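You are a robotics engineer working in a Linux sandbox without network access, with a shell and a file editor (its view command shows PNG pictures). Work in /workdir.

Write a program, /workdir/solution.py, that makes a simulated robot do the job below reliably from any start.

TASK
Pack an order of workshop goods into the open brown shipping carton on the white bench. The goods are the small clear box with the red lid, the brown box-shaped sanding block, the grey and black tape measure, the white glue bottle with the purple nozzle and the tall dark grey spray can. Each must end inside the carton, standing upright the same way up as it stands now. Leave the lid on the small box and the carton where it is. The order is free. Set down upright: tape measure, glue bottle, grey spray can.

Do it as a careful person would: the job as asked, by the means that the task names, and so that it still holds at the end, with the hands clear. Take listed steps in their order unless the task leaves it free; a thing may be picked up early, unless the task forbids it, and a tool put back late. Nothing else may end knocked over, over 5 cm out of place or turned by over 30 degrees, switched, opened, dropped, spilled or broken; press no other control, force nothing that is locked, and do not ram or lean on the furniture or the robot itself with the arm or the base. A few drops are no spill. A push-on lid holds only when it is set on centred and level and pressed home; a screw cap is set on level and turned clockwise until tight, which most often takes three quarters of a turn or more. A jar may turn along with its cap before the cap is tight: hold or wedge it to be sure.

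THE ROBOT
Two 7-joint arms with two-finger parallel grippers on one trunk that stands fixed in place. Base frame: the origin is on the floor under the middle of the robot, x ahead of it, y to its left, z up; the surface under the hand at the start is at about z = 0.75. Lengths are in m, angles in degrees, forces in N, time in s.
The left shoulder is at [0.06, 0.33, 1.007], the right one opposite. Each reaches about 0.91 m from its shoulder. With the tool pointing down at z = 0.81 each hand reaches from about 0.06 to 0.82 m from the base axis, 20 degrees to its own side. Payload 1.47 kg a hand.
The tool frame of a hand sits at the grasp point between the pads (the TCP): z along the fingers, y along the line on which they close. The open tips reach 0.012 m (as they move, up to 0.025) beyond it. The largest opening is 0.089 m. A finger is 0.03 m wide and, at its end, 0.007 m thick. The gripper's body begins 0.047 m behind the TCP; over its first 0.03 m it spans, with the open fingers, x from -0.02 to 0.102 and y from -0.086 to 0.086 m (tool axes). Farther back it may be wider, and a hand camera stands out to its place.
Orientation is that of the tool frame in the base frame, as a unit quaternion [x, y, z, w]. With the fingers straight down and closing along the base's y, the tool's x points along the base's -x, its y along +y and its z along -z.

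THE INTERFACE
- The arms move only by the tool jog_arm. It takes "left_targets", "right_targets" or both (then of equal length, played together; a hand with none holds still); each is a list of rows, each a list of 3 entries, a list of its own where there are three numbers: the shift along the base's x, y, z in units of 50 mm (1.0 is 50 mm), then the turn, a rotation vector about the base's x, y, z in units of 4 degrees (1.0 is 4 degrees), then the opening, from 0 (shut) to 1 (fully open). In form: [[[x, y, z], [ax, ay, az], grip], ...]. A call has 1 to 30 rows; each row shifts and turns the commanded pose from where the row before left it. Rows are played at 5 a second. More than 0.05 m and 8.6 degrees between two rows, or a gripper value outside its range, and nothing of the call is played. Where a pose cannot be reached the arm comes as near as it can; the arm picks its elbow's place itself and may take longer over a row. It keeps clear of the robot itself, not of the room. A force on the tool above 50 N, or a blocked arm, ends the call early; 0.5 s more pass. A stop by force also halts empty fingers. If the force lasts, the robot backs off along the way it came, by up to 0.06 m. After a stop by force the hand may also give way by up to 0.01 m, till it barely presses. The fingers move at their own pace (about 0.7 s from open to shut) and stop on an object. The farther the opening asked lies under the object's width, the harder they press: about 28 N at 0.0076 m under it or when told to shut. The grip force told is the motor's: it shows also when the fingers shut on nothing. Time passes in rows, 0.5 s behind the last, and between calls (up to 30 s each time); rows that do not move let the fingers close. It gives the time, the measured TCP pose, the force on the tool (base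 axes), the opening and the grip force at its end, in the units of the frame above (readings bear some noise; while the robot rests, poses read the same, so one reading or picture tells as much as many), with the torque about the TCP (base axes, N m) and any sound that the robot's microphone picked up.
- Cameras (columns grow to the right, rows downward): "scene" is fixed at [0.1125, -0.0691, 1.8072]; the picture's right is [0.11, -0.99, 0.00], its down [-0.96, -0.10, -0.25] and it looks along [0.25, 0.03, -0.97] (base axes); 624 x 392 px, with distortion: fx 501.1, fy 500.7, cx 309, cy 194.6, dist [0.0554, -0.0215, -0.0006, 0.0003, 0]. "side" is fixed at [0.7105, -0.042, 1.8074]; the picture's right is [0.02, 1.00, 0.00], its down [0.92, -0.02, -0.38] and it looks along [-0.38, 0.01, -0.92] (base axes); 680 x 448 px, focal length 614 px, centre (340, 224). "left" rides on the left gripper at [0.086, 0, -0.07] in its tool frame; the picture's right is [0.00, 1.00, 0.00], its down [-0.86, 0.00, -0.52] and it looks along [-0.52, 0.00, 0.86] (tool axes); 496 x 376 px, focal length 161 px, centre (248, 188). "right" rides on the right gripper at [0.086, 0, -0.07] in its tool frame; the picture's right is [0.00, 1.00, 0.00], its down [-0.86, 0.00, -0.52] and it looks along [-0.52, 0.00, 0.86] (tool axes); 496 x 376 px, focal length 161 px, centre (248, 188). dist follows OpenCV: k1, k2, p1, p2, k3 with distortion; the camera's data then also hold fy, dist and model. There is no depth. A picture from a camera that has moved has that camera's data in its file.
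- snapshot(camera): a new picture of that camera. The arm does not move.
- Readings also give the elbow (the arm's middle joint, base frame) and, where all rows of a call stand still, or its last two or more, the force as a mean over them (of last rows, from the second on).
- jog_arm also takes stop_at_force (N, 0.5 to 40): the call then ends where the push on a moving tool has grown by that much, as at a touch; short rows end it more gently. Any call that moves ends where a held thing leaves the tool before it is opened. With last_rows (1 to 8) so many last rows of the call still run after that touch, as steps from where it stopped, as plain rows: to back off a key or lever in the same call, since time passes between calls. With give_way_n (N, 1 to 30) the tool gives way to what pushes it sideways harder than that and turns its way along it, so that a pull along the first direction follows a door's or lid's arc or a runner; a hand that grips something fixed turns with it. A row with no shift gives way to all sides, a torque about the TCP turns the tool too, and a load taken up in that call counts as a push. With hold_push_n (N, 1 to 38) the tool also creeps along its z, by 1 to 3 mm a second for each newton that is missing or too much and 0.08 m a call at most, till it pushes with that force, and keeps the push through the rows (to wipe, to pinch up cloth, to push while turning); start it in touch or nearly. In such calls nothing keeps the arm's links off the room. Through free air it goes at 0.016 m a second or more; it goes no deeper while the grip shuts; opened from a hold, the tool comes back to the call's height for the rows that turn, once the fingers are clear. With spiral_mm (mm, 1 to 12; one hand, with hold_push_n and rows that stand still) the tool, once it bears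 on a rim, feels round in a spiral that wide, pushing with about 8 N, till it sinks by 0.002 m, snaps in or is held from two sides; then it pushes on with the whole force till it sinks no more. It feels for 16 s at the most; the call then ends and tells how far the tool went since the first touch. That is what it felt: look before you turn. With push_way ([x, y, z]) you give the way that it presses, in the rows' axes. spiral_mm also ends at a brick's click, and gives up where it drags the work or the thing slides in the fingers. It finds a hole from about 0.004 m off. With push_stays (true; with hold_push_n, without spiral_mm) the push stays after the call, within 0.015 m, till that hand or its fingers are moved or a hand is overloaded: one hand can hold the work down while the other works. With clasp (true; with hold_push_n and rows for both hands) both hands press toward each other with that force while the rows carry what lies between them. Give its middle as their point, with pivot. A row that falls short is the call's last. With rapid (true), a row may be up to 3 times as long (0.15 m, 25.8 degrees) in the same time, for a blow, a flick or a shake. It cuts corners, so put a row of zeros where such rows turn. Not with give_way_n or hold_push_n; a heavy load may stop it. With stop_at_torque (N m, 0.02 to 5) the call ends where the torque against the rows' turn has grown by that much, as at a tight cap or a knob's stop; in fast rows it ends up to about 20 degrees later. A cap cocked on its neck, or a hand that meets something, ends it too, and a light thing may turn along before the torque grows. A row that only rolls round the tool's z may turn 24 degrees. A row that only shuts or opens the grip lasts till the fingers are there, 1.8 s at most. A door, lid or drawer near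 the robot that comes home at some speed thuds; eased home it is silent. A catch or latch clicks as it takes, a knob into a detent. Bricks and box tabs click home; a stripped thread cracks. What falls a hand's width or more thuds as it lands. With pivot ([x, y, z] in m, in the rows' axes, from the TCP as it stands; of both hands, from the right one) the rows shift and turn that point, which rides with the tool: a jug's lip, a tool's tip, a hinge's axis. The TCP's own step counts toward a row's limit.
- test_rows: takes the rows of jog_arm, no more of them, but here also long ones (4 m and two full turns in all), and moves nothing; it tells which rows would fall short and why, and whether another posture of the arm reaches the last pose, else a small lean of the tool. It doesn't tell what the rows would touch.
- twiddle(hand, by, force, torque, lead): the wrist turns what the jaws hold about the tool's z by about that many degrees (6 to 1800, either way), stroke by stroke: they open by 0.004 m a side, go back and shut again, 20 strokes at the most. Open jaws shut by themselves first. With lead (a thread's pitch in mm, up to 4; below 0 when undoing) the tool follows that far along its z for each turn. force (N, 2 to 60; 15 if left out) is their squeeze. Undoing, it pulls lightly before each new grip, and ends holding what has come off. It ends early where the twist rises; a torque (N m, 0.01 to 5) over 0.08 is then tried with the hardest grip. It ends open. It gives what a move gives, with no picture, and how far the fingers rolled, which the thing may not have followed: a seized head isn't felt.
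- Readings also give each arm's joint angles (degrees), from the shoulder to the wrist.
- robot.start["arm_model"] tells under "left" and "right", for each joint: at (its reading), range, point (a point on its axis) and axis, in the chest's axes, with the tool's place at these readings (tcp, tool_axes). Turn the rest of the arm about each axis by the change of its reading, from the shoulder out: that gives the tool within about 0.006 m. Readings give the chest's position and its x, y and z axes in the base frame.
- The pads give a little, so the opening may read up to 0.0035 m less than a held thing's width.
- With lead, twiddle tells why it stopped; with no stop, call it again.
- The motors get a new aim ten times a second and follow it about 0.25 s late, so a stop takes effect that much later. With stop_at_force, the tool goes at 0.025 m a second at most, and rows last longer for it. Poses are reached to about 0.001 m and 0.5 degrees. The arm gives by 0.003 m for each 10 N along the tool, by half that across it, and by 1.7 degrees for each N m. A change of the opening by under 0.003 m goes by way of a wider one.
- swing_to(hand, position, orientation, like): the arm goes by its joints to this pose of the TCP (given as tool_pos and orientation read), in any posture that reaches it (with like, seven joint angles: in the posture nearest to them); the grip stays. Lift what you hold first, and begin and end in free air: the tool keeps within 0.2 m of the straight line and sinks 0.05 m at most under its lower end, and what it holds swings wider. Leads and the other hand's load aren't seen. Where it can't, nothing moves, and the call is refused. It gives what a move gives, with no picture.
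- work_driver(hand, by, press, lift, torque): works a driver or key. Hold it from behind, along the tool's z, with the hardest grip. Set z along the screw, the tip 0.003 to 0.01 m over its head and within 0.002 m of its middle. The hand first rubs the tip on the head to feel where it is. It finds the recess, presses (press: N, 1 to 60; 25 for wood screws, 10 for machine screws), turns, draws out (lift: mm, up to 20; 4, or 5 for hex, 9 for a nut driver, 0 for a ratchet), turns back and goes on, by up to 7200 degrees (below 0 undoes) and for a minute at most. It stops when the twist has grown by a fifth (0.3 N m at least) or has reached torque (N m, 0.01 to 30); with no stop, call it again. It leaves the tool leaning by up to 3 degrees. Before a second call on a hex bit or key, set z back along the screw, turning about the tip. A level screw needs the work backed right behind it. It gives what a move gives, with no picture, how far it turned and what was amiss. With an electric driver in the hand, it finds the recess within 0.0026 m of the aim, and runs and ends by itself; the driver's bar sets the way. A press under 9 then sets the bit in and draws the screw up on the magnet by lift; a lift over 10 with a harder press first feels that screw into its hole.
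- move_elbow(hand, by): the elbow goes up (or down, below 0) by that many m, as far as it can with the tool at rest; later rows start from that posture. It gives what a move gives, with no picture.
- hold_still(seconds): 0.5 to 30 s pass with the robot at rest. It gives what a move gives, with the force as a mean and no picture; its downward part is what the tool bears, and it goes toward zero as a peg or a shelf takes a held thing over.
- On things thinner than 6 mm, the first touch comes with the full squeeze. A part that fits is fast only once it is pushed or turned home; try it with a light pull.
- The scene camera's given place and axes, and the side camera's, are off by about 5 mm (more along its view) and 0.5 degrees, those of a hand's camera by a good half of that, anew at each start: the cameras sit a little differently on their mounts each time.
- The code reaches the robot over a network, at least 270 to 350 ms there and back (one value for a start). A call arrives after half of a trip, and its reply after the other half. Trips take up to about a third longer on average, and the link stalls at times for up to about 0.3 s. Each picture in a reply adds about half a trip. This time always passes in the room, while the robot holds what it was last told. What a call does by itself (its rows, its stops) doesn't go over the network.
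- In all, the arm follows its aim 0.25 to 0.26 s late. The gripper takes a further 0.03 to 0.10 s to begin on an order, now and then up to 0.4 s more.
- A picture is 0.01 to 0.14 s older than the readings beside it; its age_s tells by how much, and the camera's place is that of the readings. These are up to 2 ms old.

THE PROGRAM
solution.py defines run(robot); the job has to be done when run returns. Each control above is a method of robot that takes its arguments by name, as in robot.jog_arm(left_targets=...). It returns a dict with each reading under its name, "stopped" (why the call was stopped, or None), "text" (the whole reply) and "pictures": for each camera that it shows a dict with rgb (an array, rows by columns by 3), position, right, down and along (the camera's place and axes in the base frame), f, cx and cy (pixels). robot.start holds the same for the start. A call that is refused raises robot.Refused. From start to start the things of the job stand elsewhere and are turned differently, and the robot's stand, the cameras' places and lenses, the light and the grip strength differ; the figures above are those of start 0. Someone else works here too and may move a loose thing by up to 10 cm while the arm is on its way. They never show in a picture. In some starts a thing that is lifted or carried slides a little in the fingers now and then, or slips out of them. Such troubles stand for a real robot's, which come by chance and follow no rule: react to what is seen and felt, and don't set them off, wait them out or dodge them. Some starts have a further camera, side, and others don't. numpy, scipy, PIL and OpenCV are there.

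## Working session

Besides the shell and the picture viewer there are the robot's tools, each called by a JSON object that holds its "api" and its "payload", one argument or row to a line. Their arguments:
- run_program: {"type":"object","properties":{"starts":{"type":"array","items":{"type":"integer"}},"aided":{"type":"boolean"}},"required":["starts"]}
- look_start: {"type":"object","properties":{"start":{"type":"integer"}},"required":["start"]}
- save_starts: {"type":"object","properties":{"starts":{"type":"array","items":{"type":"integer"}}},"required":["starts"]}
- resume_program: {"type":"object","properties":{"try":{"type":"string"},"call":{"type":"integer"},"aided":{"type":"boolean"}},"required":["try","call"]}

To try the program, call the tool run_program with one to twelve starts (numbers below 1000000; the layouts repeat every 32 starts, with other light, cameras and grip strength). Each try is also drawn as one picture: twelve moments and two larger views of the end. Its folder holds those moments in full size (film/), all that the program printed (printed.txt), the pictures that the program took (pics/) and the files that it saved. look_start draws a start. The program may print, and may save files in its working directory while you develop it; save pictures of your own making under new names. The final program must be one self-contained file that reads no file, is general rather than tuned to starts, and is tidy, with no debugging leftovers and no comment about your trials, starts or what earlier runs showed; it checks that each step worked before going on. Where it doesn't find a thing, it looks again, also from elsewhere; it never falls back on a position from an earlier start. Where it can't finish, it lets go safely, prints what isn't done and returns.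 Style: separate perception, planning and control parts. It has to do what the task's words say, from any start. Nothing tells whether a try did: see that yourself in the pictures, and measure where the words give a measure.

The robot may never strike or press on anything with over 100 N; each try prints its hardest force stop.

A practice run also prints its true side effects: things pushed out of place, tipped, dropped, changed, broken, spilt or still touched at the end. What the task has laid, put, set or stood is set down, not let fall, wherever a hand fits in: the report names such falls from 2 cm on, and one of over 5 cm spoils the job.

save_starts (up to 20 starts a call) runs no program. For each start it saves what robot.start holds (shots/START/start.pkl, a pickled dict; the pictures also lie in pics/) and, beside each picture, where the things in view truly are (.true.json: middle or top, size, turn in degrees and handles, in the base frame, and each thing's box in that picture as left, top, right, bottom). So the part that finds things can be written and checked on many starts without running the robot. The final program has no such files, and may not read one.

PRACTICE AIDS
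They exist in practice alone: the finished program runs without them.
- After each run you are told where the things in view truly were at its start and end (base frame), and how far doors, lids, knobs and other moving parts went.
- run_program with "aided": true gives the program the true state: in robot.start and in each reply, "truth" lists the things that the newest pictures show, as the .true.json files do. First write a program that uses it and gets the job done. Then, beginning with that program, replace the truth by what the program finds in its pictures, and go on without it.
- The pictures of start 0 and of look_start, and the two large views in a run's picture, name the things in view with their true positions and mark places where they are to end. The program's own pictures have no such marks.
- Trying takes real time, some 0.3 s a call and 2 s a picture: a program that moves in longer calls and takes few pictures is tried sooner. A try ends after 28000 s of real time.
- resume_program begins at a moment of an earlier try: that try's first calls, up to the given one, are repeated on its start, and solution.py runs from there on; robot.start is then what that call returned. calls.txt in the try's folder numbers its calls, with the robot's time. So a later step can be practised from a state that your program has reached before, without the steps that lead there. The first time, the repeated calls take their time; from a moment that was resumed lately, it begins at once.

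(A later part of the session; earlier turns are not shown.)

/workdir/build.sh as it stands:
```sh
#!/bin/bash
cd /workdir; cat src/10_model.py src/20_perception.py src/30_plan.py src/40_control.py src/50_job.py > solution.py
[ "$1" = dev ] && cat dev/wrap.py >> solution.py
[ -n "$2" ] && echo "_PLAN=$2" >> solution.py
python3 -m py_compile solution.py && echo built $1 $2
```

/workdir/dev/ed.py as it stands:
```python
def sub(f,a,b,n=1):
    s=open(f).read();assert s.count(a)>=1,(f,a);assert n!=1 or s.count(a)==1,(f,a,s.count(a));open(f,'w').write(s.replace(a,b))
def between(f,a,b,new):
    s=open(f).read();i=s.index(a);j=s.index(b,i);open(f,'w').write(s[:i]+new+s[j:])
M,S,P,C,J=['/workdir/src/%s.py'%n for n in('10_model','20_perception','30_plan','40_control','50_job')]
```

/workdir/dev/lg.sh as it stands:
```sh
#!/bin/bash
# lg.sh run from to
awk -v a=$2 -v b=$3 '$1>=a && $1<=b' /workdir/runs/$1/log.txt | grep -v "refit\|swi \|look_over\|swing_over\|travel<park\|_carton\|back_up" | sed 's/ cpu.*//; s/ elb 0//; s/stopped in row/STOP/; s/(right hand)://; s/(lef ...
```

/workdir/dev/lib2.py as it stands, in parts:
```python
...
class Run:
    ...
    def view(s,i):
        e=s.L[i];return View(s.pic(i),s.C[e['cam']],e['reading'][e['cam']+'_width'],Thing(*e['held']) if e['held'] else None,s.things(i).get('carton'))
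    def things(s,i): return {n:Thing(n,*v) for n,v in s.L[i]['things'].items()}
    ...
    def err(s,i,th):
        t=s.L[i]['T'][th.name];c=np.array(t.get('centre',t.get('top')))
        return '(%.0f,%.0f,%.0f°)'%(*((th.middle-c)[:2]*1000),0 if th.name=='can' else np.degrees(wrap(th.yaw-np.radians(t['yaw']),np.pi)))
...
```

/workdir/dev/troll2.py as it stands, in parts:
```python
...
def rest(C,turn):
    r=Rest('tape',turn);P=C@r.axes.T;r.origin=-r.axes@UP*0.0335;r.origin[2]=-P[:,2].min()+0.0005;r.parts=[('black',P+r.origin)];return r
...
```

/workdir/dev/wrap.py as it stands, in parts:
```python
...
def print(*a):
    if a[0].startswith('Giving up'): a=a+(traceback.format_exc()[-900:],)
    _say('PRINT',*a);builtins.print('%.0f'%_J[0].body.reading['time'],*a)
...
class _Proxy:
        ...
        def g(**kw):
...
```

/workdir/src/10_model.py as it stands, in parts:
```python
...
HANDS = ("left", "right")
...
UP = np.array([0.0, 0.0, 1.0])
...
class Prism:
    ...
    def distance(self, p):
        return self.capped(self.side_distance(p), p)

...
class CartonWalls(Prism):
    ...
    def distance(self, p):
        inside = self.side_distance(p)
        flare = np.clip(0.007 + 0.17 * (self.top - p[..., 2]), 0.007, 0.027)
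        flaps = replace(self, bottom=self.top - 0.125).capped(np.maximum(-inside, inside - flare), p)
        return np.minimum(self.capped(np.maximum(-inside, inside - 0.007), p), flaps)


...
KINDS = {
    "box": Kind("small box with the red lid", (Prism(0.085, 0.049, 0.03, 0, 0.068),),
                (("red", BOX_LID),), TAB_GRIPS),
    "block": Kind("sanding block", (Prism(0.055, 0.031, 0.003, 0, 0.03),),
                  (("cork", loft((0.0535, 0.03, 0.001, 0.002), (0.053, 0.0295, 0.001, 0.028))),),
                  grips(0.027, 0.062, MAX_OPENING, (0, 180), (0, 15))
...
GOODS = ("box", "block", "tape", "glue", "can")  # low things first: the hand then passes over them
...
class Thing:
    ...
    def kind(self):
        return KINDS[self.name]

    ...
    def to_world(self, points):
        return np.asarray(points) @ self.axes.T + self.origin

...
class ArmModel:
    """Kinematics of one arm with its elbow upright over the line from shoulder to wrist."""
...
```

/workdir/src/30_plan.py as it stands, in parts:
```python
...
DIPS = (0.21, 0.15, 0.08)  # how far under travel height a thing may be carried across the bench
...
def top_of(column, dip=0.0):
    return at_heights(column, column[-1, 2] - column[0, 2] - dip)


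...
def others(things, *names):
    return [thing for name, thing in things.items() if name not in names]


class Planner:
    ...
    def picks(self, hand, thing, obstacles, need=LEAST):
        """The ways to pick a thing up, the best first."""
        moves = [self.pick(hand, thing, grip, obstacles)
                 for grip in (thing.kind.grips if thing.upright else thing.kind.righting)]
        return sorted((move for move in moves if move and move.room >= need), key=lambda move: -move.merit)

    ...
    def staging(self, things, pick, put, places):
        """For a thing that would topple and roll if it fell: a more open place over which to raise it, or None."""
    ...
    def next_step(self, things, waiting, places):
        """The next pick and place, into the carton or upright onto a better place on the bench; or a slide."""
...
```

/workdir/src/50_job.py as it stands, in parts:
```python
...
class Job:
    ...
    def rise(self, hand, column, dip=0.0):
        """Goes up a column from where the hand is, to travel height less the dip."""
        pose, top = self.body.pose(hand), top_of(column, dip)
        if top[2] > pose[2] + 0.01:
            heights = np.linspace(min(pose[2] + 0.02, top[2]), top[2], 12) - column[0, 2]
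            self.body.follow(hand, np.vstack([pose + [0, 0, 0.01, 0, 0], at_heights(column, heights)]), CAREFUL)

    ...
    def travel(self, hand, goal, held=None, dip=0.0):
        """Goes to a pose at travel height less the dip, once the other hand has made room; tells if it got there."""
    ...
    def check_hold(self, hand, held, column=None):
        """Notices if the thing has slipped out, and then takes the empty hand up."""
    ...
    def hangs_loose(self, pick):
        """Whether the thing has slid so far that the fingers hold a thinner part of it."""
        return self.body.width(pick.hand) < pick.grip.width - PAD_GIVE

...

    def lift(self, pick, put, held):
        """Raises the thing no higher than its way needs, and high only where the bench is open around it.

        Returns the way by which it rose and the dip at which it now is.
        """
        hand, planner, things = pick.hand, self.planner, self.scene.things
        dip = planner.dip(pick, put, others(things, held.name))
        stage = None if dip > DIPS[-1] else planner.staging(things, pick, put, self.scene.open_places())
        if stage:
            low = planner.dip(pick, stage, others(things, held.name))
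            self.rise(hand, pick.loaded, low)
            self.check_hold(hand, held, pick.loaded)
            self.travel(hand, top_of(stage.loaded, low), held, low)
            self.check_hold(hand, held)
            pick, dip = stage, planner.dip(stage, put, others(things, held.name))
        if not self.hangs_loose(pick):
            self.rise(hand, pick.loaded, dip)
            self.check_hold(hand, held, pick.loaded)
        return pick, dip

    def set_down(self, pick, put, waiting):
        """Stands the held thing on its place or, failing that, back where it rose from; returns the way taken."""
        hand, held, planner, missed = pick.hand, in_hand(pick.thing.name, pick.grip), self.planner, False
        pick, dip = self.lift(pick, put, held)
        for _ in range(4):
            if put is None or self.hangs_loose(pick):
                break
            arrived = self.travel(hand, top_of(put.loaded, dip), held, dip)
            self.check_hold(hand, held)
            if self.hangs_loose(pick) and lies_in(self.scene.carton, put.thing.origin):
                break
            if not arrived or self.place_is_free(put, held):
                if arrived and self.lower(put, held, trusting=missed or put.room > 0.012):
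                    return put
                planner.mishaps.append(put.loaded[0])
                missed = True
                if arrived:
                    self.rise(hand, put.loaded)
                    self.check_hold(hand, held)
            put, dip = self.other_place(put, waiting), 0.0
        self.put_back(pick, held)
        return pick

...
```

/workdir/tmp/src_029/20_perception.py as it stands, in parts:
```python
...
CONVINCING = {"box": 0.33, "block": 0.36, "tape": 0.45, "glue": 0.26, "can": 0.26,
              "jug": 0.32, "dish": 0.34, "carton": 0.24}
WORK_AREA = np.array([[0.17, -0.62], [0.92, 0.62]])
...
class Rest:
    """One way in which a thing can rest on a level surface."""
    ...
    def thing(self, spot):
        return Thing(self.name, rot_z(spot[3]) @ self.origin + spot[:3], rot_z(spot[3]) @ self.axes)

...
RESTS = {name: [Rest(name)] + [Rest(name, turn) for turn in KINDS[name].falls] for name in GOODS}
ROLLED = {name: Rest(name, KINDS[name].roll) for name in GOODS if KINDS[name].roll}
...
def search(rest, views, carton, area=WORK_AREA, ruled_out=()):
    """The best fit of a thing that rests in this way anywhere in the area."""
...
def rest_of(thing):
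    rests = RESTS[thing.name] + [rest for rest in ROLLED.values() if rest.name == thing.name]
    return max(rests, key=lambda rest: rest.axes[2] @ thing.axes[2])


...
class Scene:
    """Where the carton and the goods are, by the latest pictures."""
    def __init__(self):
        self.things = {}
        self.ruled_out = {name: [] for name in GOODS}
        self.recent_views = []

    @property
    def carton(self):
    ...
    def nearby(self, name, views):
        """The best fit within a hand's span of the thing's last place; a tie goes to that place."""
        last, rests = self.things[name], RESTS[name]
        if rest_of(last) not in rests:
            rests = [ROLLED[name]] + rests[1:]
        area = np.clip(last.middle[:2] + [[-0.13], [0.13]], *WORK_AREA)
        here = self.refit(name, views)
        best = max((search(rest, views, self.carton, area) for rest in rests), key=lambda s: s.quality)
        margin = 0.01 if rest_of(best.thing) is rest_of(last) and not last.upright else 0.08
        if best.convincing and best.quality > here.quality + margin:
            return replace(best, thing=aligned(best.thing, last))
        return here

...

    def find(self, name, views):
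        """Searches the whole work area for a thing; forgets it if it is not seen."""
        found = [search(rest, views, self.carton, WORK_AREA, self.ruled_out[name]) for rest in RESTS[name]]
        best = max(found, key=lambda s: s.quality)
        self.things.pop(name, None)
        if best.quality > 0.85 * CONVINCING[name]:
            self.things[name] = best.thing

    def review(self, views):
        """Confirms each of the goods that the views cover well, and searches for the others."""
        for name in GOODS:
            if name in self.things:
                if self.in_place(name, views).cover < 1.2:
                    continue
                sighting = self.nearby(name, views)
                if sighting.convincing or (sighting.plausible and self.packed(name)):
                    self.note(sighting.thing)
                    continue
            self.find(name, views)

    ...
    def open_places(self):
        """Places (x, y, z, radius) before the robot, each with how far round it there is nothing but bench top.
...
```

View /workdir/runs/030_start65/film.png

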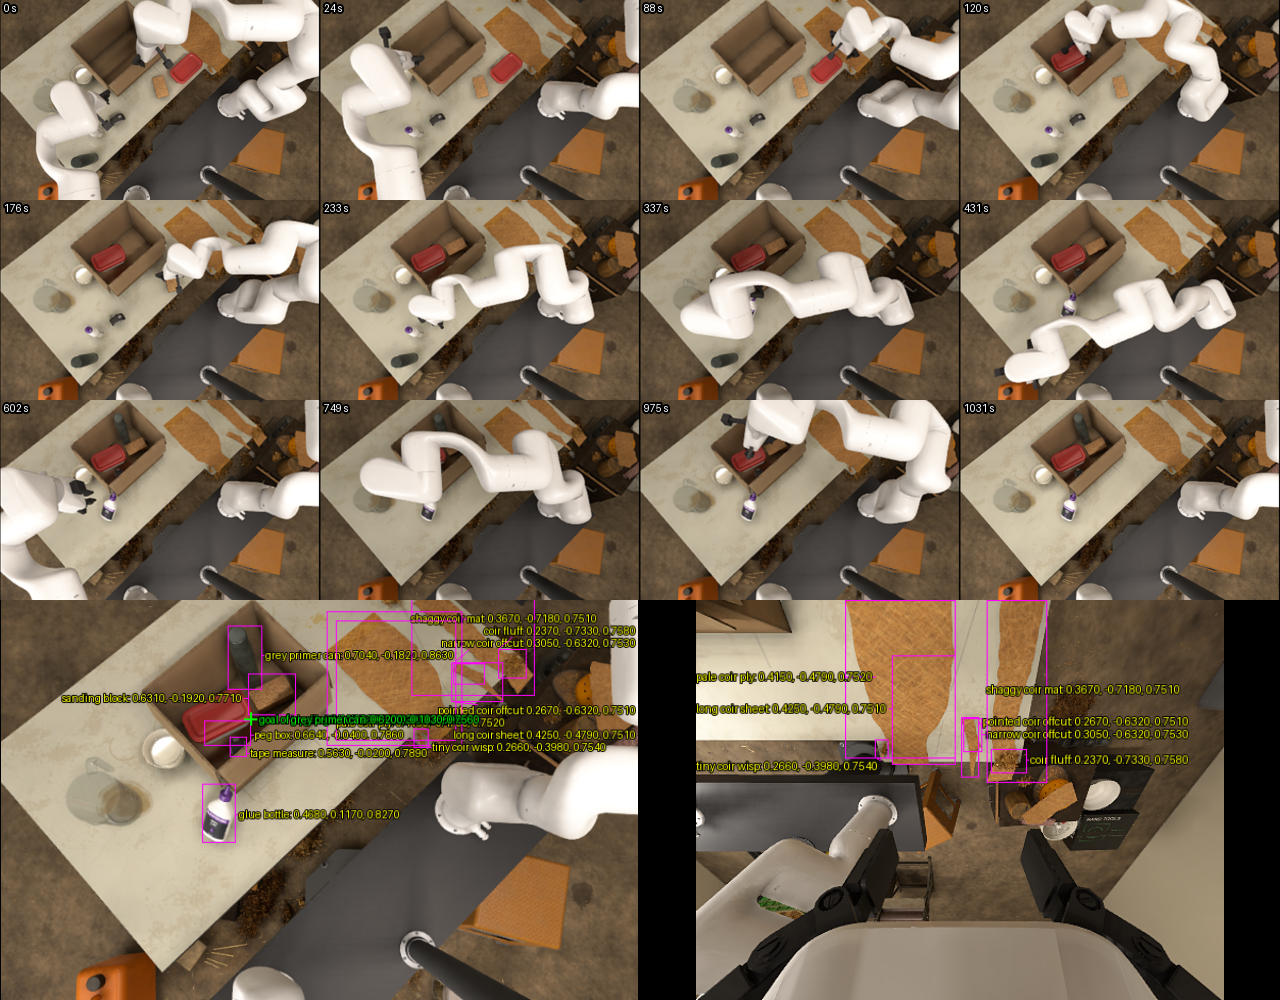

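```bash
cd /workdir; sed -n 1,300p src/20_perception.py
```

```text
# ======================================================================================
# Perception
# ======================================================================================

# Colours as logarithms of their ratio to the bench top: brightness, warmth (red less blue) and
# tint (red and blue less green); first the usual values, then their spread.
PALETTE = (
    ("bench", (-0.05, 0.0, -0.006), (0.25, 0.025, 0.013)),
    ("shade", (-0.55, -0.02, 0.003), (0.25, 0.03, 0.014)),
    ("floor", (-0.8, 0.03, 0.01), (0.4, 0.035, 0.02)),
    ("fibre", (-0.6, 0.308, -0.058), (0.2, 0.025, 0.016)),
    ("brown", (-0.9, 0.11, 0.0), (0.5, 0.035, 0.018)),
    ("cork", (-0.6, 0.215, -0.018), (0.4, 0.03, 0.016)),
    ("black", (-1.2, -0.12, 0.052), (0.45, 0.04, 0.02)),
    ("green", (-1.1, -0.135, -0.02), (0.45, 0.04, 0.02)),
    ("white", (-0.15, -0.04, 0.022), (0.3, 0.025, 0.015)),
    ("purple", (-0.8, -0.26, 0.55), (0.35, 0.07, 0.16)),
    ("red", (-0.85, 0.32, 0.45), (0.35, 0.09, 0.1)),
    ("red", (-0.2, 0.15, 0.21), (0.25, 0.06, 0.06)),  # with glare
)
DIM_PALETTE = (  # in the dim, brown light inside the carton
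    ("brown", (-1.55, 0.065, 0.03), (0.35, 0.03, 0.018)),
    ("cork", (-1.05, 0.195, 0.004), (0.3, 0.028, 0.016)),
    ("black", (-1.7, -0.15, 0.072), (0.35, 0.035, 0.02)),
    ("green", (-1.45, -0.08, 0.025), (0.35, 0.035, 0.02)),
    ("white", (-0.55, -0.04, 0.062), (0.35, 0.03, 0.02)),
)
CONVINCING = {"box": 0.33, "block": 0.36, "tape": 0.45, "glue": 0.26, "can": 0.26,
              "jug": 0.32, "dish": 0.34, "carton": 0.24}
WORK_AREA = np.array([[0.17, -0.62], [0.92, 0.62]])
DIRECTIONS = np.array([[np.cos(a), np.sin(a)] for a in (np.arange(20) + 0.37) * np.pi / 10], np.float32)
NEIGHBOURS = np.array([[x, y, a] for x in (0, -1, 1) for y in (0, -1, 1) for a in (0, -1, 1)], float)


def grid(low, high, steps):
    axes = [np.arange(a, b + 1e-9, step) for a, b, step in np.broadcast(low, high, steps)]
    return np.stack(np.meshgrid(*axes), -1).reshape(-1, len(axes))


def on_spots(points, spots):
    """The points (K, 3) set on each spot (x, y, z, yaw): an array (N, K, 3)."""
    return (points @ rot_z(-spots[:, 3]) + spots[:, None, :3]).astype(np.float32)


def sample(image, pixels):
    flat = pixels.reshape(-1, 2).astype(np.float32)
    padded = np.pad(flat, ((0, -len(flat) % 1024), (0, 0))).reshape(-1, 1024, 2)
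    values = cv2.remap(image, padded, None, cv2.INTER_LINEAR)
    return values.reshape((-1,) + image.shape[2:])[:len(flat)].reshape(pixels.shape[:-1] + image.shape[2:])


def smoothed(picture):
    return cv2.GaussianBlur(picture["rgb"].astype(np.float32), (0, 0), 0.7)


def to_pixels(picture, points):
    """Pixels, and pixels to the metre there, for points in the camera's axes; those behind it land far outside."""
    scale = picture["f"] / np.maximum(points[..., 2], 0.004)
    return points[..., :2] * scale[..., None] + np.float32([picture["cx"] - 0.5, picture["cy"] - 0.5]), scale


def hand_outlines(opening, held):
    """The convex pieces of the hand and its load that its own camera sees, in the tool frame."""
    tip, half = finger_reach(opening), opening / 2
    pieces = [[[x, y, z] for x in (-0.1, 0.04) for y in (-0.1, 0.1) for z in (-0.083, -0.076)]]
    for s in (1, -1):
        knuckle = [[x, s * (half + y), tip - 0.045] for x in (-0.017, 0.017) for y in (-0.002, 0.017)]
        pieces += [knuckle + [[x, s * (half + y), tip + 0.001] for x in (-0.016, 0.016) for y in (-0.0015, 0.009)],
                   knuckle + [[x, s * y, tip - 0.085] for x in (-0.02, 0.024) for y in (0.01, 0.06 + 0.38 * opening)]]
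    if held is not None:
        pieces += [held.to_world(loft(*[(s.half_x + 0.008, s.half_y + 0.008, s.radius, z)
                                        for z in (s.bottom - 0.02, s.top + 0.005)])) for s in held.kind.solids]
    return [np.array(piece) for piece in pieces]


class HandCamera:
    """What is learnt about one hand's camera from pictures of the bench taken with open fingers."""
    PLACE = np.array([0.086, 0.0, -0.07])
    AXES = np.array([[0, 1, 0], [-0.8566, 0, -0.516], [-0.516, 0, 0.8566]]).T

    def __init__(self, pictures):
        self.bench_colour = self.measure_bench(pictures)
        self.offset = self.measure_offset(pictures)

    @staticmethod
    def measure_bench(pictures):
        """The bench top's colour: it is the larger and brighter part of the work area."""
        points, colours = grid((0.3, -0.4, BENCH_Z), (0.8, 0.4, BENCH_Z), 0.015), []
        for picture in pictures:
            axes = np.array([picture["right"], picture["down"], picture["along"]]).T
            pixels = to_pixels(picture, (points - picture["position"]) @ axes)[0]
            above_fingers = (pixels > 0).all(1) & (pixels < [2 * picture["cx"] - 1, picture["cy"] + 20]).all(1)
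            colours.append(sample(smoothed(picture), pixels[above_fingers]))
        colours = np.vstack(colours)
        colours = colours[colours[:, 2] >= np.percentile(colours[:, 2], 55)]
        unclipped = colours[colours.max(1) <= max(244, np.percentile(colours.max(1), 15))]
        return np.float32(np.median(unclipped / unclipped[:, 2:], axis=0) * np.median(colours[:, 2]))

    @classmethod
    def measure_offset(cls, pictures):
        """How far the camera sits off its stated place, in its own axes: the pads' edges show it."""
        half, tip = 0.045, 0.0115
        edges = [((-0.015, half, -0.022), (-0.015, half, 0.008), 10), ((-0.011, half, tip), (0.011, half, tip), 10),
                 ((0.014, half + 0.002, tip), (0.014, half + 0.005, tip), 5),
                 ((0.015, half + 0.0068, 0.008), (0.015, half + 0.0068, -0.003), 6)]
        points, outward = [], []
        for s in (1, -1):
            for first, last, count in edges:
                line = (np.linspace(first, last, count) * [1, s, 1] - cls.PLACE) @ cls.AXES
                along = unit(np.diff(to_pixels(pictures[0], line)[0][[0, -1]], axis=0)[0])
                points.append(line)
                outward += [s * along[::-1] * [1, -1]] * count
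        points, outward = np.vstack(points), np.array(outward)
        levels = [np.log(smoothed(picture).mean(-1) + 6) for picture in pictures]
        best = np.zeros(3)
        for leeway, step, gap in ((0.009, 0.001, 1.5), (0.001, 0.00025, 1.0)):
            offsets = best + grid([-leeway] * 3, [leeway] * 3, step)
            pixels = to_pixels(pictures[0], points - offsets[:, None])[0]
            steps = [sample(level, pixels + gap * outward) - sample(level, pixels - gap * outward) for level in levels]
            best = offsets[np.tanh(np.abs(steps) / 0.8).mean((0, 2)).argmax()]
        return best


class View:
    """A hand camera's picture as colour classes, without what the hand and its load hide."""

    def __init__(self, picture, camera, opening, held=None, carton=None):
        self.picture = picture
        self.axes = np.array([picture["right"], picture["down"], picture["along"]], np.float32).T
        self.position = np.float32(picture["position"] + self.axes @ camera.offset)
        rgb = smoothed(picture)
        self.clear = np.pad(np.ones((rgb.shape[0] - 4, rgb.shape[1] - 4), np.float32), 2)
        for corners in hand_outlines(opening, held):
            pixels = to_pixels(picture, (corners - camera.PLACE) @ camera.AXES - camera.offset)[0]
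            cv2.fillConvexPoly(self.clear, cv2.convexHull(pixels.round().astype(np.int32)), 0)
        red, green, blue = np.moveaxis(np.log((rgb + 6) / (camera.bench_colour + 6)), -1, 0)
        bright = (red + green + blue) / 3
        self.shades = np.dstack([bright, (red - blue) / 2 + 0.11 * bright, (red + blue) / 2 - green - 0.02 * bright])
        dim = np.zeros_like(self.clear)
        if carton is not None:
            walls = carton.kind.solids[0]
            rim = self.project(carton.to_world(ring(walls.half_x, walls.half_y, 0, walls.top, 1)))[0]
            cv2.fillConvexPoly(dim, cv2.convexHull(rim.round().astype(np.int32)), 1)
        odds = {name: 0 for name, _, _ in PALETTE}
        for palette, weight in ((PALETTE, 1), (DIM_PALETTE, dim)):
            for name, usual, spread in palette:
                misfit = (((self.shades - np.float32(usual)) / np.float32(spread)) ** 2).sum(-1)
                odds[name] += weight * (1 + misfit / 5) ** -4 / np.prod(spread, dtype=np.float32)
        total = sum(odds.values()) + 0.3
        self.shares = {name: np.float32(value / total) for name, value in odds.items()}
        self.ground = sum(self.shares[name] for name in ("bench", "shade", "brown", "fibre"))
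        self.pale = sum(self.shares[name] for name in ("bench", "shade", "white"))

    def project(self, points):
        return to_pixels(self.picture, (points - self.position) @ self.axes)

    def sees(self, points, pixels, carton):
        """1 where nothing known lies between the camera and the point."""
        seen = sample(self.clear, pixels)
        if carton is None:
            return seen
        walls, own = carton.kind.solids[0], carton.to_own(points)
        ray = carton.to_own(self.position) - own + 1e-9
        inside = walls.side_distance(own) < 0
        half = np.where(inside[..., None], -0.003, 0.02) + [walls.half_x, walls.half_y]
        near, far = (-half - own[..., :2]) / ray[..., :2], (half - own[..., :2]) / ray[..., :2]
        enter, leave = np.minimum(near, far).max(-1), np.maximum(near, far).min(-1)
        rim = np.clip((walls.top - own[..., 2]) / np.maximum(ray[..., 2], 1e-6), 0, 1)
        return seen * np.where(inside, leave > rim, (enter > leave) | (leave < 0) | (enter > rim))

    def edge(self, inner, outer):
        """From 0 to 1: how much the colour changes between the two pixels."""
        step = np.linalg.norm((sample(self.shades, inner) - sample(self.shades, outer)) * [1, 2.5, 2.5], axis=-1)
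        return step / (step + 0.25)

    def outline(self, corners, count):
        """Evenly spaced points (N, count, 3) round the silhouette of convex pieces (N, K, 3), their pixels,
        the outward directions there, and how far each silhouette reaches in the DIRECTIONS."""
        pixels = self.project(corners)[0]
        reach = pixels @ DIRECTIONS.T
        rows, farthest = np.arange(len(corners))[:, None], reach.argmax(1)
        hull, flat = corners[rows, farthest], pixels[rows, farthest]
        sides = np.roll(hull, -1, 1) - hull
        lengths = np.linalg.norm(sides, axis=-1)
        ends = np.cumsum(lengths, 1)
        marks = ends[:, -1:] * (np.arange(count, dtype=np.float32) + 0.5) / count
        side = np.minimum((marks[..., None] > ends[:, None]).sum(-1), len(DIRECTIONS) - 1)
        share = 1 - (ends[rows, side] - marks) / np.maximum(lengths[rows, side], 1e-6)
        points = hull[rows, side] + share[..., None] * sides[rows, side]
        along = unit((np.roll(flat, -1, 1) - flat)[rows, side])
        return points, along[..., ::-1] * np.float32([1, -1]), reach.max(1)


class Rest:
    """One way in which a thing can rest on a level surface."""

    def __init__(self, name, turn=(0, 0)):
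        kind = KINDS[name]
        self.name, self.axes = name, Rotation.from_euler("xy", turn, degrees=True).as_matrix()
        self.period = 2 * np.pi if turn in kind.falls else kind.symmetry  # as seen from above
        self.origin = -self.axes @ UP * kind.height / 2
        self.origin[2] = -min((corners @ self.axes[2]).min() for _, corners in kind.parts) * any(turn)
        self.parts = [(colour, corners @ self.axes.T + self.origin) for colour, corners in kind.parts]

    def thing(self, spot):
        return Thing(self.name, rot_z(spot[3]) @ self.origin + spot[:3], rot_z(spot[3]) @ self.axes)

    def spot(self, thing):
        turn = thing.axes @ self.axes.T
        return np.r_[thing.origin - turn @ self.origin, np.arctan2(turn[1, 0], turn[0, 0])]

    def votes(self, views, spots, carton):
        """A quick measure: how much more of the right colour lies at a few points in the thing than round it."""
        score = 0
        for scale, sign in ((0.65, 1.0), (1.9, -0.6)):
            total, weight = 0, 0
            for colour, corners in self.parts[:2]:
                middle, some = corners.mean(0), corners[np.linspace(0, len(corners) - 1, 7).astype(int)]
                points = on_spots(middle + scale * (some - middle), spots)
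                for view in views:
                    pixels = view.project(points)[0]
                    seen = view.sees(points, pixels, carton) if scale < 1 else sample(view.clear, pixels)
                    total = total + (seen * sample(view.shares[colour], pixels)).sum(1)
                    weight = weight + seen.sum(1)
            score = score + sign * total / (weight + 3)
        return score

    def match(self, views, spots, carton, slack):
        """From 0 to 1, how well the thing's outline on each spot lies on borders of its colours, given
        an error of slack; and in how many views' worth it is seen."""
        total, weight, count = 0, 0, 40
        for view in views:
            outlines = [view.outline(on_spots(corners, spots), count) for _, corners in self.parts]
            for i, ((colour, _), (points, outward, _)) in enumerate(zip(self.parts, outlines)):
                pixels, scale = view.project(points)
                gap = np.maximum(slack * scale, 1.2)[..., None] * outward
                inner, outer = pixels - gap, pixels + gap
                seen = view.sees(points, outer, carton) * sample(view.clear, inner)
                for j, (other, _) in enumerate(self.parts):
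                    if j > i or (j < i and other == colour):
                        seen = seen * (outer @ DIRECTIONS.T > outlines[j][2][:, None]).any(-1)
                share = view.shares[colour]
                within = 0.7 * sample(share, inner) + 0.3 * sample(share, 0.7 * inner + 0.3 * pixels.mean(1)[:, None])
                value = (0.5 * (within - sample(share, outer)) + 0.25 * within * sample(view.ground, outer)
                         + 0.5 * view.edge(inner, outer) * (0.3 + 0.7 * within))
                worth = self.worth[i] / count
                total, weight = total + worth * (seen * value).sum(1), weight + worth * seen.sum(1)
        return total / (weight + 0.15), weight

    @property
    def worth(self):
        sizes = np.array([np.ptp(corners, axis=0).sum() for _, corners in self.parts]) ** 0.7
        return sizes / sizes.sum()


RESTS = {name: [Rest(name)] + [Rest(name, turn) for turn in KINDS[name].falls] for name in GOODS}
ROLLED = {name: Rest(name, KINDS[name].roll) for name in GOODS if KINDS[name].roll}


def climb(measure, spots, step, turn, rounds):
    """Moves each spot (x, y, z, yaw) to a near peak of measure(spots); returns the spots and the peaks."""
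    moves = np.insert(NEIGHBOURS * [step, step, turn], 2, 0, axis=1)[NEIGHBOURS[:, 2] * (turn == 0) == 0]
    for _ in range(rounds):
        trials = spots[:, None] + moves
        values = measure(trials.reshape(-1, 4)).reshape(len(spots), -1)
        best = values.argmax(1)
        spots = trials[np.arange(len(spots)), best]
        if not best.any():
            break
    return spots, values.max(1)


def distinct(spots, values, count, apart, turn):
    """The best spots, of which no two are alike."""
    kept = []
    for spot in spots[np.argsort(-values)[:40 * count]]:
        if all(np.hypot(*(spot - k)[:2]) > apart or abs(wrap(spot[3] - k[3])) > turn for k in kept):
            kept.append(spot)
            if len(kept) == count:
                break
    return np.array(kept)


@dataclass(frozen=True)
class Sighting:
    thing: Thing
    quality: float
    cover: float

    @property
    def convincing(self):
        return self.quality > CONVINCING[self.thing.name]

    @property
    def plausible(self):
        """Good enough to confirm what is expected anyway."""
        return self.quality > 0.75 * CONVINCING[self.thing.name]
```

```bash
cd /workdir; cat dev/lib2.py; dev/lg.sh 030_start62 245 330 170;  dev/lg.sh 030_start62 470 560 170
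```

```text
import time,sys,pickle,glob
for f in('src/10_model','src/20_perception','src/30_plan','dev/data'): exec(open(f'/workdir/{f}.py').read())
np.set_printoptions(precision=3,suppress=True,linewidth=200)
NM={'peg box':'box','sanding block':'block','tape measure':'tape','glue bottle':'glue','grey primer can':'can','carton':'carton'}
def tru(tr): return {NM[t['name']]:t for t in tr or [] if t['name'] in NM}
class Run:
    def __init__(s,d,limit=120):
        d=glob.glob('/workdir/runs/'+d)[0];s.name=d.split('/')[-1];D=pickle.load(open(d+'/log2.pkl','rb'));s.L=D['log'][:limit];s.start=D['start'];T=tru(s.start.get('truth'))
        for e in s.L:
            T=dict(T);T.update(tru(e['truth']));e['T']=T
        s.C={}
        for h in HANDS:
            I=[i for i,e in enumerate(s.L) if e['cam']==h and e['tag'].startswith('look_over')][:2]
            if I: s.C[h]=HandCamera([s.pic(i) for i in I])
    def pic(s,i): p=dict(s.L[i]['pic']);p['rgb']=cv2.imdecode(p['rgb'],1);return p
    def view(s,i):
        e=s.L[i];return View(s.pic(i),s.C[e['cam']],e['reading'][e['cam']+'_width'],Thing(*e['held']) if e['held'] else None,s.things(i).get('carton'))
    def things(s,i): return {n:Thing(n,*v) for n,v in s.L[i]['things'].items()}
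    def true(s,i,n):
        t=s.L[i]['T'][n];c=t.get('centre',t.get('top'))
        return standing(n,c[0],c[1],0.75 if n=='carton' else c[2]-KINDS[n].height/2+(0.004 if n=='box' else 0),np.radians(t['yaw']))
    def err(s,i,th):
        t=s.L[i]['T'][th.name];c=np.array(t.get('centre',t.get('top')))
        return '(%.0f,%.0f,%.0f°)'%(*((th.middle-c)[:2]*1000),0 if th.name=='can' else np.degrees(wrap(th.yaw-np.radians(t['yaw']),np.pi)))
def draw(v,things,col=(0,255,0),im=None):
    if im is None: im=v.picture['rgb'].copy();im[v.clear<.5]//=2
    for t in things:
        P=[t.to_world(c) for _,c in t.kind.parts] or [t.to_world(ring(.1645,.1245,0,.22))]
        for p in P: cv2.polylines(im,[cv2.convexHull((v.project(p)[0]*8).round().astype(np.int32))],True,col,1,cv2.LINE_AA,3)
    return im
246 jog r travel<hover [0.484 0.203 1.115] [ 2. 45.] w 0.0795 F [-0.2, 0.0, 1.0] 
247 pic 21 right hover<close_on<transfer
247 nearby glue(0.495,0.204,-5)[e -0,-1,-0] q0.44 c0.8
247 jog r reach_down<home_in [0.483 0.205 0.927] [-5. 45.] w 0.0795 F [0.3, 0.2, -0.1] elb 1 
258 pic 22 right home_in<close_on<transfer
258 nearby glue(0.495,0.205,-6)[e 0,-0,-1] q0.45 c0.8
258 jog r reach_down<close_on [0.483 0.206 0.85 ] [-5. 45.] w 0.0795 F [0.7, 0.3, 0.1] elb 1 
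263 pic 23 right close_on<transfer<take
263 has_moved False glue(0.495,0.205,-4)[e 0,-0,1] q0.49 c0.6
263 jog r set_opening<close_on [0.483 0.206 0.85 ] [-5. 45.] w 0.0413 F [-0.6, 0.2, -0.3] elb 1 
266 dip 0.21
266 dip 0.21
266 jog r rise<lift [0.483 0.206 0.906] [-4. 45.] w 0.0299 F [0.0, 0.4, -0.2] elb 1 
268 jog r travel<lift [0.458 0.181 0.905] [-4. 45.] w 0.0299 F [0.9, 0.1, 3.7] elb 1 
270 LOOSE glue
270 LOOSE glue
270 jog r touch_down<lower [0.458 0.181 0.905] [-4. 45.] w 0.0299 F [0.5, 0.3, 1.5] elb 1 STOP 3 force
271 jog r touch_down<lower [0.457 0.181 0.905] [-4. 45.] w 0.0299 F [0.9, 0.4, 0.7] elb 1 STOP 4 force
272 jog r set_opening<transfer [0.458 0.181 0.905] [-4. 44.] w 0.0574 F [-1.3, 0.1, -0.1] elb 1 
274 jog r rise<transfer [0.457 0.18 1.115] [-4. 45.] w 0.0574 F [0.5, -0.7, -0.7] 
277 pic 24 right transfer<take<pack
277 next_step right glue(0.469,0.180,-4)[e -1,-3,-3] room 25 lean -35 pose [ 0.457 0.181 0.85 3.065 -0.611] -> right glue(0.657,-0.061,105)[e 187,-244,-74] room 21 lean -
286 jog r travel<hover [0.457 0.181 1.116] [176. -35.] w 0.08 F [0.0, 0.8, -1.0] 
288 pic 25 right hover<close_on<transfer
288 nearby glue(0.470,0.182,-11)[e -0,-1,-10] q0.53 c0.6
288 jog r reach_down<home_in [0.458 0.184 0.927] [169. -35.] w 0.08 F [-0.5, -0.3, -0.4] 
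298 pic 26 right home_in<close_on<transfer
298 nearby glue(0.466,0.183,-10)[e -4,0,-9] q0.46 c0.8
298 jog r reach_down<close_on [0.459 0.184 0.851] [169. -35.] w 0.08 F [-0.2, -0.3, -1.2] 
304 pic 27 right close_on<transfer<take
304 has_moved False glue(0.470,0.182,-10)[e -0,-1,-9] q0.23 c0.8
304 jog r set_opening<close_on [0.459 0.185 0.851] [169. -35.] w 0.0431 F [0.3, -0.3, 2.3] 
306 jog r rise<lift [0.456 0.183 1.114] [170. -35.] w 0.0431 F [0.6, -0.3, -2.2] 
309 jog r travel<set_down [ 0.421 -0.062 1.114] [ 33. -35.] w 0.0 F [0.5, -0.4, -0.6] elb 2 STOP 30 the held thing left the tool; the comm
317 PRINT Looking again: the glue bottle slipped out of the fingers.
473 jog l draw<slide [ 0.418 -0.117 0.817] [45. 0.] w 0.02 F [1.5, -1.0, 2.8] 
475 jog l rise<slide [ 0.414 -0.115 1.034] [45. 0.] w 0.0195 F [-0.7, -1.1, 0.4] 
478 pic 40 left slide<take<pack
478 nearby glue(0.435,-0.144,31,lying)[e 0,1,-0 tilt90] q0.51 c0.9
478 next_step left glue(0.435,-0.144,31,lying)[e 0,1,-0 tilt90] room 22 lean 90 pose [ 0.431 -0.137 0.779 -1.034 0. ] -> left glue(0.430,0.000,-20)[e -5,145,-51 tilt90] r
485 jog l travel<hover [ 0.431 -0.137 1.044] [-59. -0.] w 0.0887 F [1.1, 0.0, -0.9] 
487 pic 41 left hover<close_on<transfer
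487 nearby glue(0.436,-0.144,31,lying)[e 1,1,-0 tilt90] q0.55 c0.9
487 jog l reach_down<home_in [ 0.433 -0.138 0.857] [-59. 0.] w 0.0887 F [0.2, 0.6, -0.5] 
497 pic 42 left home_in<close_on<transfer
497 nearby glue(0.435,-0.144,31,lying)[e 0,1,-0 tilt90] q0.54 c0.9
497 jog l reach_down<close_on [ 0.431 -0.138 0.777] [-60. -0.] w 0.0887 F [0.7, 1.0, 0.5] 
503 pic 43 left close_on<transfer<take
503 has_moved False glue(0.435,-0.144,31,lying)[e 0,1,-0 tilt90] q0.54 c0.8
503 jog l set_opening<close_on [ 0.431 -0.138 0.778] [-60. -0.] w 0.0646 F [-0.1, -0.4, -0.1] elb 1 
505 dip 0.21
505 jog l rise<lift [ 0.432 -0.137 0.833] [-60. 0.] w 0.0646 F [0.6, 0.0, -3.1] 
507 jog l travel<set_down [0.439 0.024 0.886] [-110. 90.] w 0.0646 F [-0.6, 1.2, -2.9] elb 7 
513 pic 44 left place_is_free<set_down<transfer
513 jog l touch_down<lower [0.437 0.017 0.852] [-110. 90.] w 0.0646 F [0.6, 0.1, -1.7] elb 7 
517 jog l touch_down<lower [0.433 0.008 0.833] [-110. 90.] w 0.0646 F [0.1, 0.2, -0.7] elb 8 STOP 18 force
522 jog l set_opening<transfer [0.433 0.008 0.833] [-110. 90.] w 0.08 F [-0.2, -0.1, 0.1] elb 8 
523 jog l rise<transfer [0.438 0.026 1.095] [-110. 90.] w 0.08 F [-1.0, 0.4, -0.9] elb 2 
526 pic 45 left transfer<take<pack
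526 PRINT Looking again: the glue bottle is not seen standing where it was put.
552 nearby box(0.746,-0.122,-120)[e 1,-2,0] q0.66 c3.3
552 nearby block(0.689,-0.263,61)[e 6,-2,1] q0.54 c3.1
552 nearby tape(0.622,-0.210,-3)[e 2,-6,12] q0.53 c2.5
552 find glue(0.430,0.001,165)[e 0,-0,1] q0.56 c2.0
552 nearby can(0.609,-0.261,45)[e -0,-1,0] q0.52 c1.7
552 next_step right glue(0.430,0.001,165)[e 0,-0,1] room 25 lean -35 pose [ 0.419 0.004 0.85 2.875 -0.611] -> right glue(0.657,-0.062,-75)[e 227,-63,-59] room 21 lean -35
```

```bash
cd /workdir; cp -r src tmp/src_030; grep -n "pic .*look_over" runs/030_start65/log.txt | head -30 | cut -c1-90; cat > /tmp/t1.py <<'E'
exec(open('/workdir/dev/lib2.py').read())
R=Run('030_start65',400)
def leanrest(n,t):
    r=Rest(n,(t,0));r.period=2*np.pi;return r
for I in ([27,28,29,30],[33,34,35,36]):
    V=[R.view(i) for i in I];carton=R.things(I[-1])['carton']
    for t in (0,15,25,35,45,55,65,75,90):
        t0=time.time();s=search(leanrest('glue',t) if t else RESTS['glue'][0],V,carton)
        print(t,'q%.2f c%.1f'%(s.quality,s.cover),s.thing.middle,R.err(I[-1],s.thing),'%.1fs'%(time.time()-t0))
print(R.L[30]['T']['glue'])
E
python3 /tmp/t1.py; grep -h " find " runs/02*/log.txt runs/030*/log.txt | grep "glue\|can" | grep -o "\(glue\|can\).*q0\.[0-9]*" | sed 's/(.*lying).*q/ lying /; s/(.*q/ up /' | sort | uniq -c | awk '{printf "%s-%s:%s x%s; ", $2,$3,$4,$1}'
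```

```text
10:18   pic 0 left look_over<survey<run
13:24   pic 1 left look_over<survey<run
18:33   pic 2 right look_over<survey<run
21:37   pic 3 right look_over<survey<run
25:44   pic 4 right look_over<look_into_carton<survey
28:49   pic 5 right look_over<look_into_carton<survey
166:310   pic 27 right look_over<search_after<take
169:314   pic 28 right look_over<search_after<take
172:319   pic 29 right look_over<look_into_carton<search_after
175:323   pic 30 right look_over<look_into_carton<search_after
201:359   pic 33 right look_over<search_after<take
204:364   pic 34 right look_over<search_after<take
207:368   pic 35 right look_over<look_into_carton<search_after
210:373   pic 36 right look_over<look_into_carton<search_after
275:476   pic 44 right look_over<look_into_carton<inspect
278:481   pic 45 right look_over<look_into_carton<inspect
292:493   pic 46 left look_over<survey<inspect
295:498   pic 47 left look_over<survey<inspect
300:508   pic 48 right look_over<survey<inspect
303:512   pic 49 right look_over<survey<inspect
306:516   pic 50 right look_over<look_into_carton<survey
309:520   pic 51 right look_over<look_into_carton<survey
334:561   pic 54 right look_over<search_after<take
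337:567   pic 55 right look_over<search_after<take
340:570   pic 56 right look_over<look_into_carton<search_after
343:575   pic 57 right look_over<look_into_carton<search_after
369:613   pic 59 right look_over<look_into_carton<inspect
372:616   pic 60 right look_over<look_into_carton<inspect
386:628   pic 61 left look_over<survey<inspect
389:632   pic 62 left look_over<survey<inspect
0 q0.33 c1.4 [0.477 0.093 0.837] (9,-24,60°) 1.8s
15 q0.39 c1.6 [0.473 0.106 0.84 ] (5,-11,6°) 2.4s
25 q0.40 c1.7 [0.467 0.111 0.838] (-1,-6,11°) 2.6s
35 q0.45 c1.9 [0.468 0.123 0.834] (-0,6,0°) 2.3s
45 q0.46 c1.7 [0.467 0.119 0.827] (-1,2,-1°) 2.3s
55 q0.35 c1.7 [0.466 0.121 0.817] (-2,4,-3°) 2.2s
65 q0.30 c1.4 [0.471 0.102 0.806] (3,-15,-3°) 2.3s
75 q0.28 c1.5 [0.467 0.099 0.793] (-1,-18,-6°) 2.3s
90 q0.27 c1.3 [0.472 0.072 0.771] (4,-45,-10°) 2.4s
0 q0.29 c0.9 [0.477 0.09  0.837] (9,-27,-69°) 1.7s
15 q0.34 c1.5 [0.472 0.111 0.84 ] (4,-6,4°) 2.4s
25 q0.39 c1.6 [0.468 0.11  0.838] (0,-7,10°) 2.3s
35 q0.42 c1.7 [0.467 0.124 0.834] (-1,7,1°) 2.5s
45 q0.45 c1.5 [0.468 0.117 0.827] (-0,-0,-2°) 2.2s
55 q0.37 c1.2 [0.472 0.107 0.817] (4,-10,-0°) 2.4s
65 q0.33 c1.1 [0.471 0.101 0.806] (3,-16,-2°) 2.3s
75 q0.31 c1.1 [0.47  0.098 0.793] (2,-19,-4°) 2.5s
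90 q0.30 c1.2 [0.466 0.099 0.771] (-2,-18,-7°) 2.3s
{'name': 'glue bottle', 'centre': [0.468, 0.117, 0.827], 'size': [0.066, 0.042, 0.175], 'yaw': -165.0, 'tilt': 41, 'foot_top_z': [0.747, 0.908]}
can-lying:0.67 x1; can-lying:0.79 x1; can-lying:0.82 x1; can-lying:0.86 x1; can-up:0.38 x1; can-up:0.51 x1; can-up:0.52 x1; can-up:0.53 x1; can-up:0.55 x1; can-up:0.56 x4; can-up:0.57 x4; can-up:0.59 x2; can-up:0.60 x1; can-up:0.61 x3; can-up:0.62 x2; can-up:0.63 x3; can-up:0.64 x3; can-up:0.65 x3; can-up:0.66 x1; can-up:0.67 x3; can-up:0.68 x3; can-up:0.69 x2; can-up:0.70 x2; can-up:0.71 x3; can-up:0.72 x3; can-up:0.73 x2; can-up:0.74 x3; can-up:0.75 x4; can-up:0.76 x1; can-up:0.78 x2; can-up:0.79 x1; can-up:0.85 x1; glue-lying:0.23 x2; glue-lying:0.24 x1; glue-lying:0.25 x2; glue-lying:0.26 x1; glue-lying:0.27 x1; glue-lying:0.31 x1; glue-lying:0.48 x1; glue-lying:0.49 x1; glue-lying:0.50 x1; glue-lying:0.51 x1; glue-lying:0.55 x1; glue-lying:0.57 x2; glue-lying:0.63 x1; glue-lying:0.73 x1; glue-up:0.25 x1; glue-up:0.26 x2; glue-up:0.32 x1; glue-up:0.33 x1; glue-up:0.34 x4; glue-up:0.35 x1; glue-up:0.36 x2; glue-up:0.37 x2; glue-up:0.38 x4; glue-up:0.40 x6; glue-up:0.41 x2; glue-up:0.43 x4; glue-up:0.44 x2; glue-up:0.45 x5; glue-up:0.46 x5; glue-up:0.47 x6; glue-up:0.48 x2; glue-up:0.49 x1; glue-up:0.50 x4; glue-up:0.52 x4; glue-up:0.54 x2; glue-up:0.56 x1; glue-up:0.58 x1; glue-up:0.80 x1; 
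```

```bash
cd /workdir; cat > /tmp/e.py <<'E'
exec(open('/workdir/dev/ed.py').read())
sub(S,'''self.period = 2 * np.pi if turn in kind.falls else kind.symmetry''','''self.period = 2 * np.pi if turn[0] else kind.symmetry''')
sub(S,'''ROLLED = {name: Rest(name, KINDS[name].roll) for name in GOODS if KINDS[name].roll}
''','''ROLLED = {name: Rest(name, KINDS[name].roll) for name in GOODS if KINDS[name].roll}
LEANING = [Rest(name, (tilt, 0)) for name in ("glue", "can") for tilt in range(20, 80, 10)]
''')
sub(S,'''    rests = RESTS[thing.name] + [rest for rest in ROLLED.values() if rest.name == thing.name]''','''    rests = RESTS[thing.name] + [rest for rest in [*ROLLED.values(), *LEANING] if rest.name == thing.name]''')
sub(S,'''            rests = [ROLLED[name]] + rests[1:]''','''            rests = [rest_of(last)] + rests[1:]''')
sub(S,'''        self.recent_views = []

    @property''','''        self.found_before = set()
        self.recent_views = []

    @property''')
between(S,'    def find(self, name, views):','    def review(','''    def is_propped(self, thing):
        """Whether anything is there for the thing's upper half to lean against."""
        axis = thing.to_world(np.outer(np.linspace(0.5, 1, 6), UP * thing.kind.height))
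        return any(other.distance(axis).min() < 0.04 for other in self.things.values())

    def find(self, name, views):
        """Searches the whole work area for a thing, which may lean if it was lost; forgets it if it is not seen."""
        self.things.pop(name, None)
        rests = RESTS[name] + [rest for rest in LEANING if rest.name == name and name in self.found_before]
        found = {rest: search(rest, views, self.carton, WORK_AREA, self.ruled_out[name]) for rest in rests}
        rests = [rest for rest in rests if rest not in LEANING or self.is_propped(found[rest].thing)]
        best = found[max(rests, key=lambda rest: found[rest].quality - 0.06 * (rest in LEANING))]
        if best.quality > 0.85 * CONVINCING[name]:
            self.things[name] = best.thing
            self.found_before.add(name)

''')
between(J,'    def lift(self, pick, put, held):','    def set_down(','''    def lift(self, pick, put, held):
        """Raises the thing no higher than its way needs, and high only where the bench is open around it.

        Returns the way by which it rose and the dip at which it now is; it stops where the thing hangs loose.
        """
        hand, planner, things = pick.hand, self.planner, self.scene.things
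        dip = planner.dip(pick, put, others(things, held.name))
        stage = None if dip > DIPS[-1] else planner.staging(things, pick, put, self.scene.open_places())
        if stage:
            low = planner.dip(pick, stage, others(things, held.name))
            self.rise(hand, pick.loaded, low)
            self.check_hold(hand, held, pick.loaded)
            if not self.hangs_loose(pick):
                self.travel(hand, top_of(stage.loaded, low), held, low)
                self.check_hold(hand, held)
                pick, dip = stage, planner.dip(stage, put, others(things, held.name))
        if not self.hangs_loose(pick):
            self.rise(hand, pick.loaded, dip)
            self.check_hold(hand, held, pick.loaded)
        return pick, dip

''')
E
python3 /tmp/e.py; cat > /tmp/t1.py <<'E'
exec(open('/workdir/dev/lib2.py').read())
R=Run('030_start65',400)
P=Planner({h:ArmModel(R.start,h) for h in HANDS})
for I in ([27,28,29,30],[33,34,35,36]):
    V=[R.view(i) for i in I];S=Scene();S.things=R.things(I[-1]);S.found_before={'glue'};S.recent_views=[R.view(i) for i in range(I[-1]-15,I[-1]+1)]
    t0=time.time();S.find('glue',V);g=S.things['glue'];print(g.middle,np.degrees(np.arccos(g.axes[2,2])),R.err(I[-1],g),time.time()-t0)
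    for i in (31,32,37): s=S.nearby('glue',[R.view(i)]);print(' nearby',i,s.quality,s.cover,np.degrees(np.arccos(s.thing.axes[2,2])),R.err(i,s.thing))
    st=P.next_step(S.things,['glue','can'],S.open_places())
    print(st if isinstance(st,Slide) or not st else [(m.hand,m.thing.name,m.room,np.degrees(m.grip.lean),m.loaded[0],m.loaded[1]) for m in st])
    for h in HANDS: print(h,[(round(m.room,3),round(np.degrees(m.grip.lean)),np.degrees(m.loaded[0,3:]).round()) for m in P.picks(h,g,others(S.things,'glue'))])
E
python3 /tmp/t1.py
```

```text
[0.468 0.119 0.831] 39.99999999999999 (-0,2,-1°) 25.078140020370483
 nearby 31 0.6104370492071868 0.36382499953339364 39.99999999999999 (-1,3,-4°)
 nearby 32 0.5521748263021484 0.6853350112704342 39.99999999999999 (-5,7,-2°)
 nearby 37 0.5254082389402565 0.6862077377361776 39.99999999999999 (-0,-0,-2°)
[('left', 'glue', np.float64(0.02374444961101735), np.float64(-59.99999999999999), array([ 0.465,  0.13 ,  0.83 ,  1.818, -0.349]), array([ 0.452,  0.162,  0.856,  1.818, -0.349])), ('left', 'glue', np.float64(0.025), np.float64(-59.99999999999999), array([ 0.433,  0.208,  0.83 ,  7.505, -1.047]), array([ 0.437,  0.219,  0.856,  7.505, -1.047]))]
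left [(np.float64(0.024), -60, array([104., -20.])), (np.float64(0.024), -70, array([104., -30.])), (np.float64(0.024), -80, array([104., -40.])), (np.float64(0.024), 80, array([-76.,  40.])), (np.float64(0.017), -90, array([104., -50.])), (np.float64(0.017), 90, array([-76.,  50.])), (np.float64(0.01), 70, array([-76.,  30.]))]
right [(np.float64(0.024), -60, array([104., -20.])), (np.float64(0.007), -70, array([104., -30.])), (np.float64(0.007), 70, array([-76.,  30.]))]
[0.468 0.12  0.831] 39.99999999999999 (-0,3,-1°) 25.53274130821228
 nearby 31 0.6104726005952762 0.37478810244832544 39.99999999999999 (-1,3,-4°)
 nearby 32 0.5509408198943551 0.6804632485808995 39.99999999999999 (-5,7,-2°)
 nearby 37 0.5249872645513426 0.6813359750466428 39.99999999999999 (-0,-0,-2°)
[('left', 'glue', np.float64(0.025), np.float64(-59.99999999999999), array([ 0.465,  0.13 ,  0.83 ,  1.816, -0.349]), array([ 0.452,  0.162,  0.856,  1.816, -0.349])), ('left', 'glue', np.float64(0.025), np.float64(-59.99999999999999), array([ 0.433,  0.208,  0.83 ,  7.505, -1.047]), array([ 0.437,  0.219,  0.856,  7.505, -1.047]))]
left [(np.float64(0.025), -60, array([104., -20.])), (np.float64(0.025), -70, array([104., -30.])), (np.float64(0.025), -80, array([104., -40.])), (np.float64(0.025), 80, array([-76.,  40.])), (np.float64(0.017), -90, array([104., -50.])), (np.float64(0.017), 90, array([-76.,  50.])), (np.float64(0.011), 70, array([-76.,  30.]))]
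right [(np.float64(0.025), -60, array([104., -20.])), (np.float64(0.008), -70, array([104., -30.])), (np.float64(0.008), 70, array([-76.,  30.]))]
```

```bash
cd /workdir; ./build.sh dev; awk 'length>120{print FILENAME": "FNR}' src/*; sed -n 98,112p runs/030_start65/calls.txt | cut -c1-120
```

```text
built dev
98 296.2 s jog_arm
99 297.9 s jog_arm
100 299.8 s jog_arm
101 302.9 s jog_arm
102 304.5 s jog_arm
103 308.1 s swing_to
104 309.8 s jog_arm
105 310.1 s snapshot
106 312.4 s swing_to
107 313.9 s jog_arm
108 314.2 s snapshot
109 316.8 s swing_to
110 319.2 s jog_arm
111 319.5 s snapshot
112 321.2 s swing_to
```

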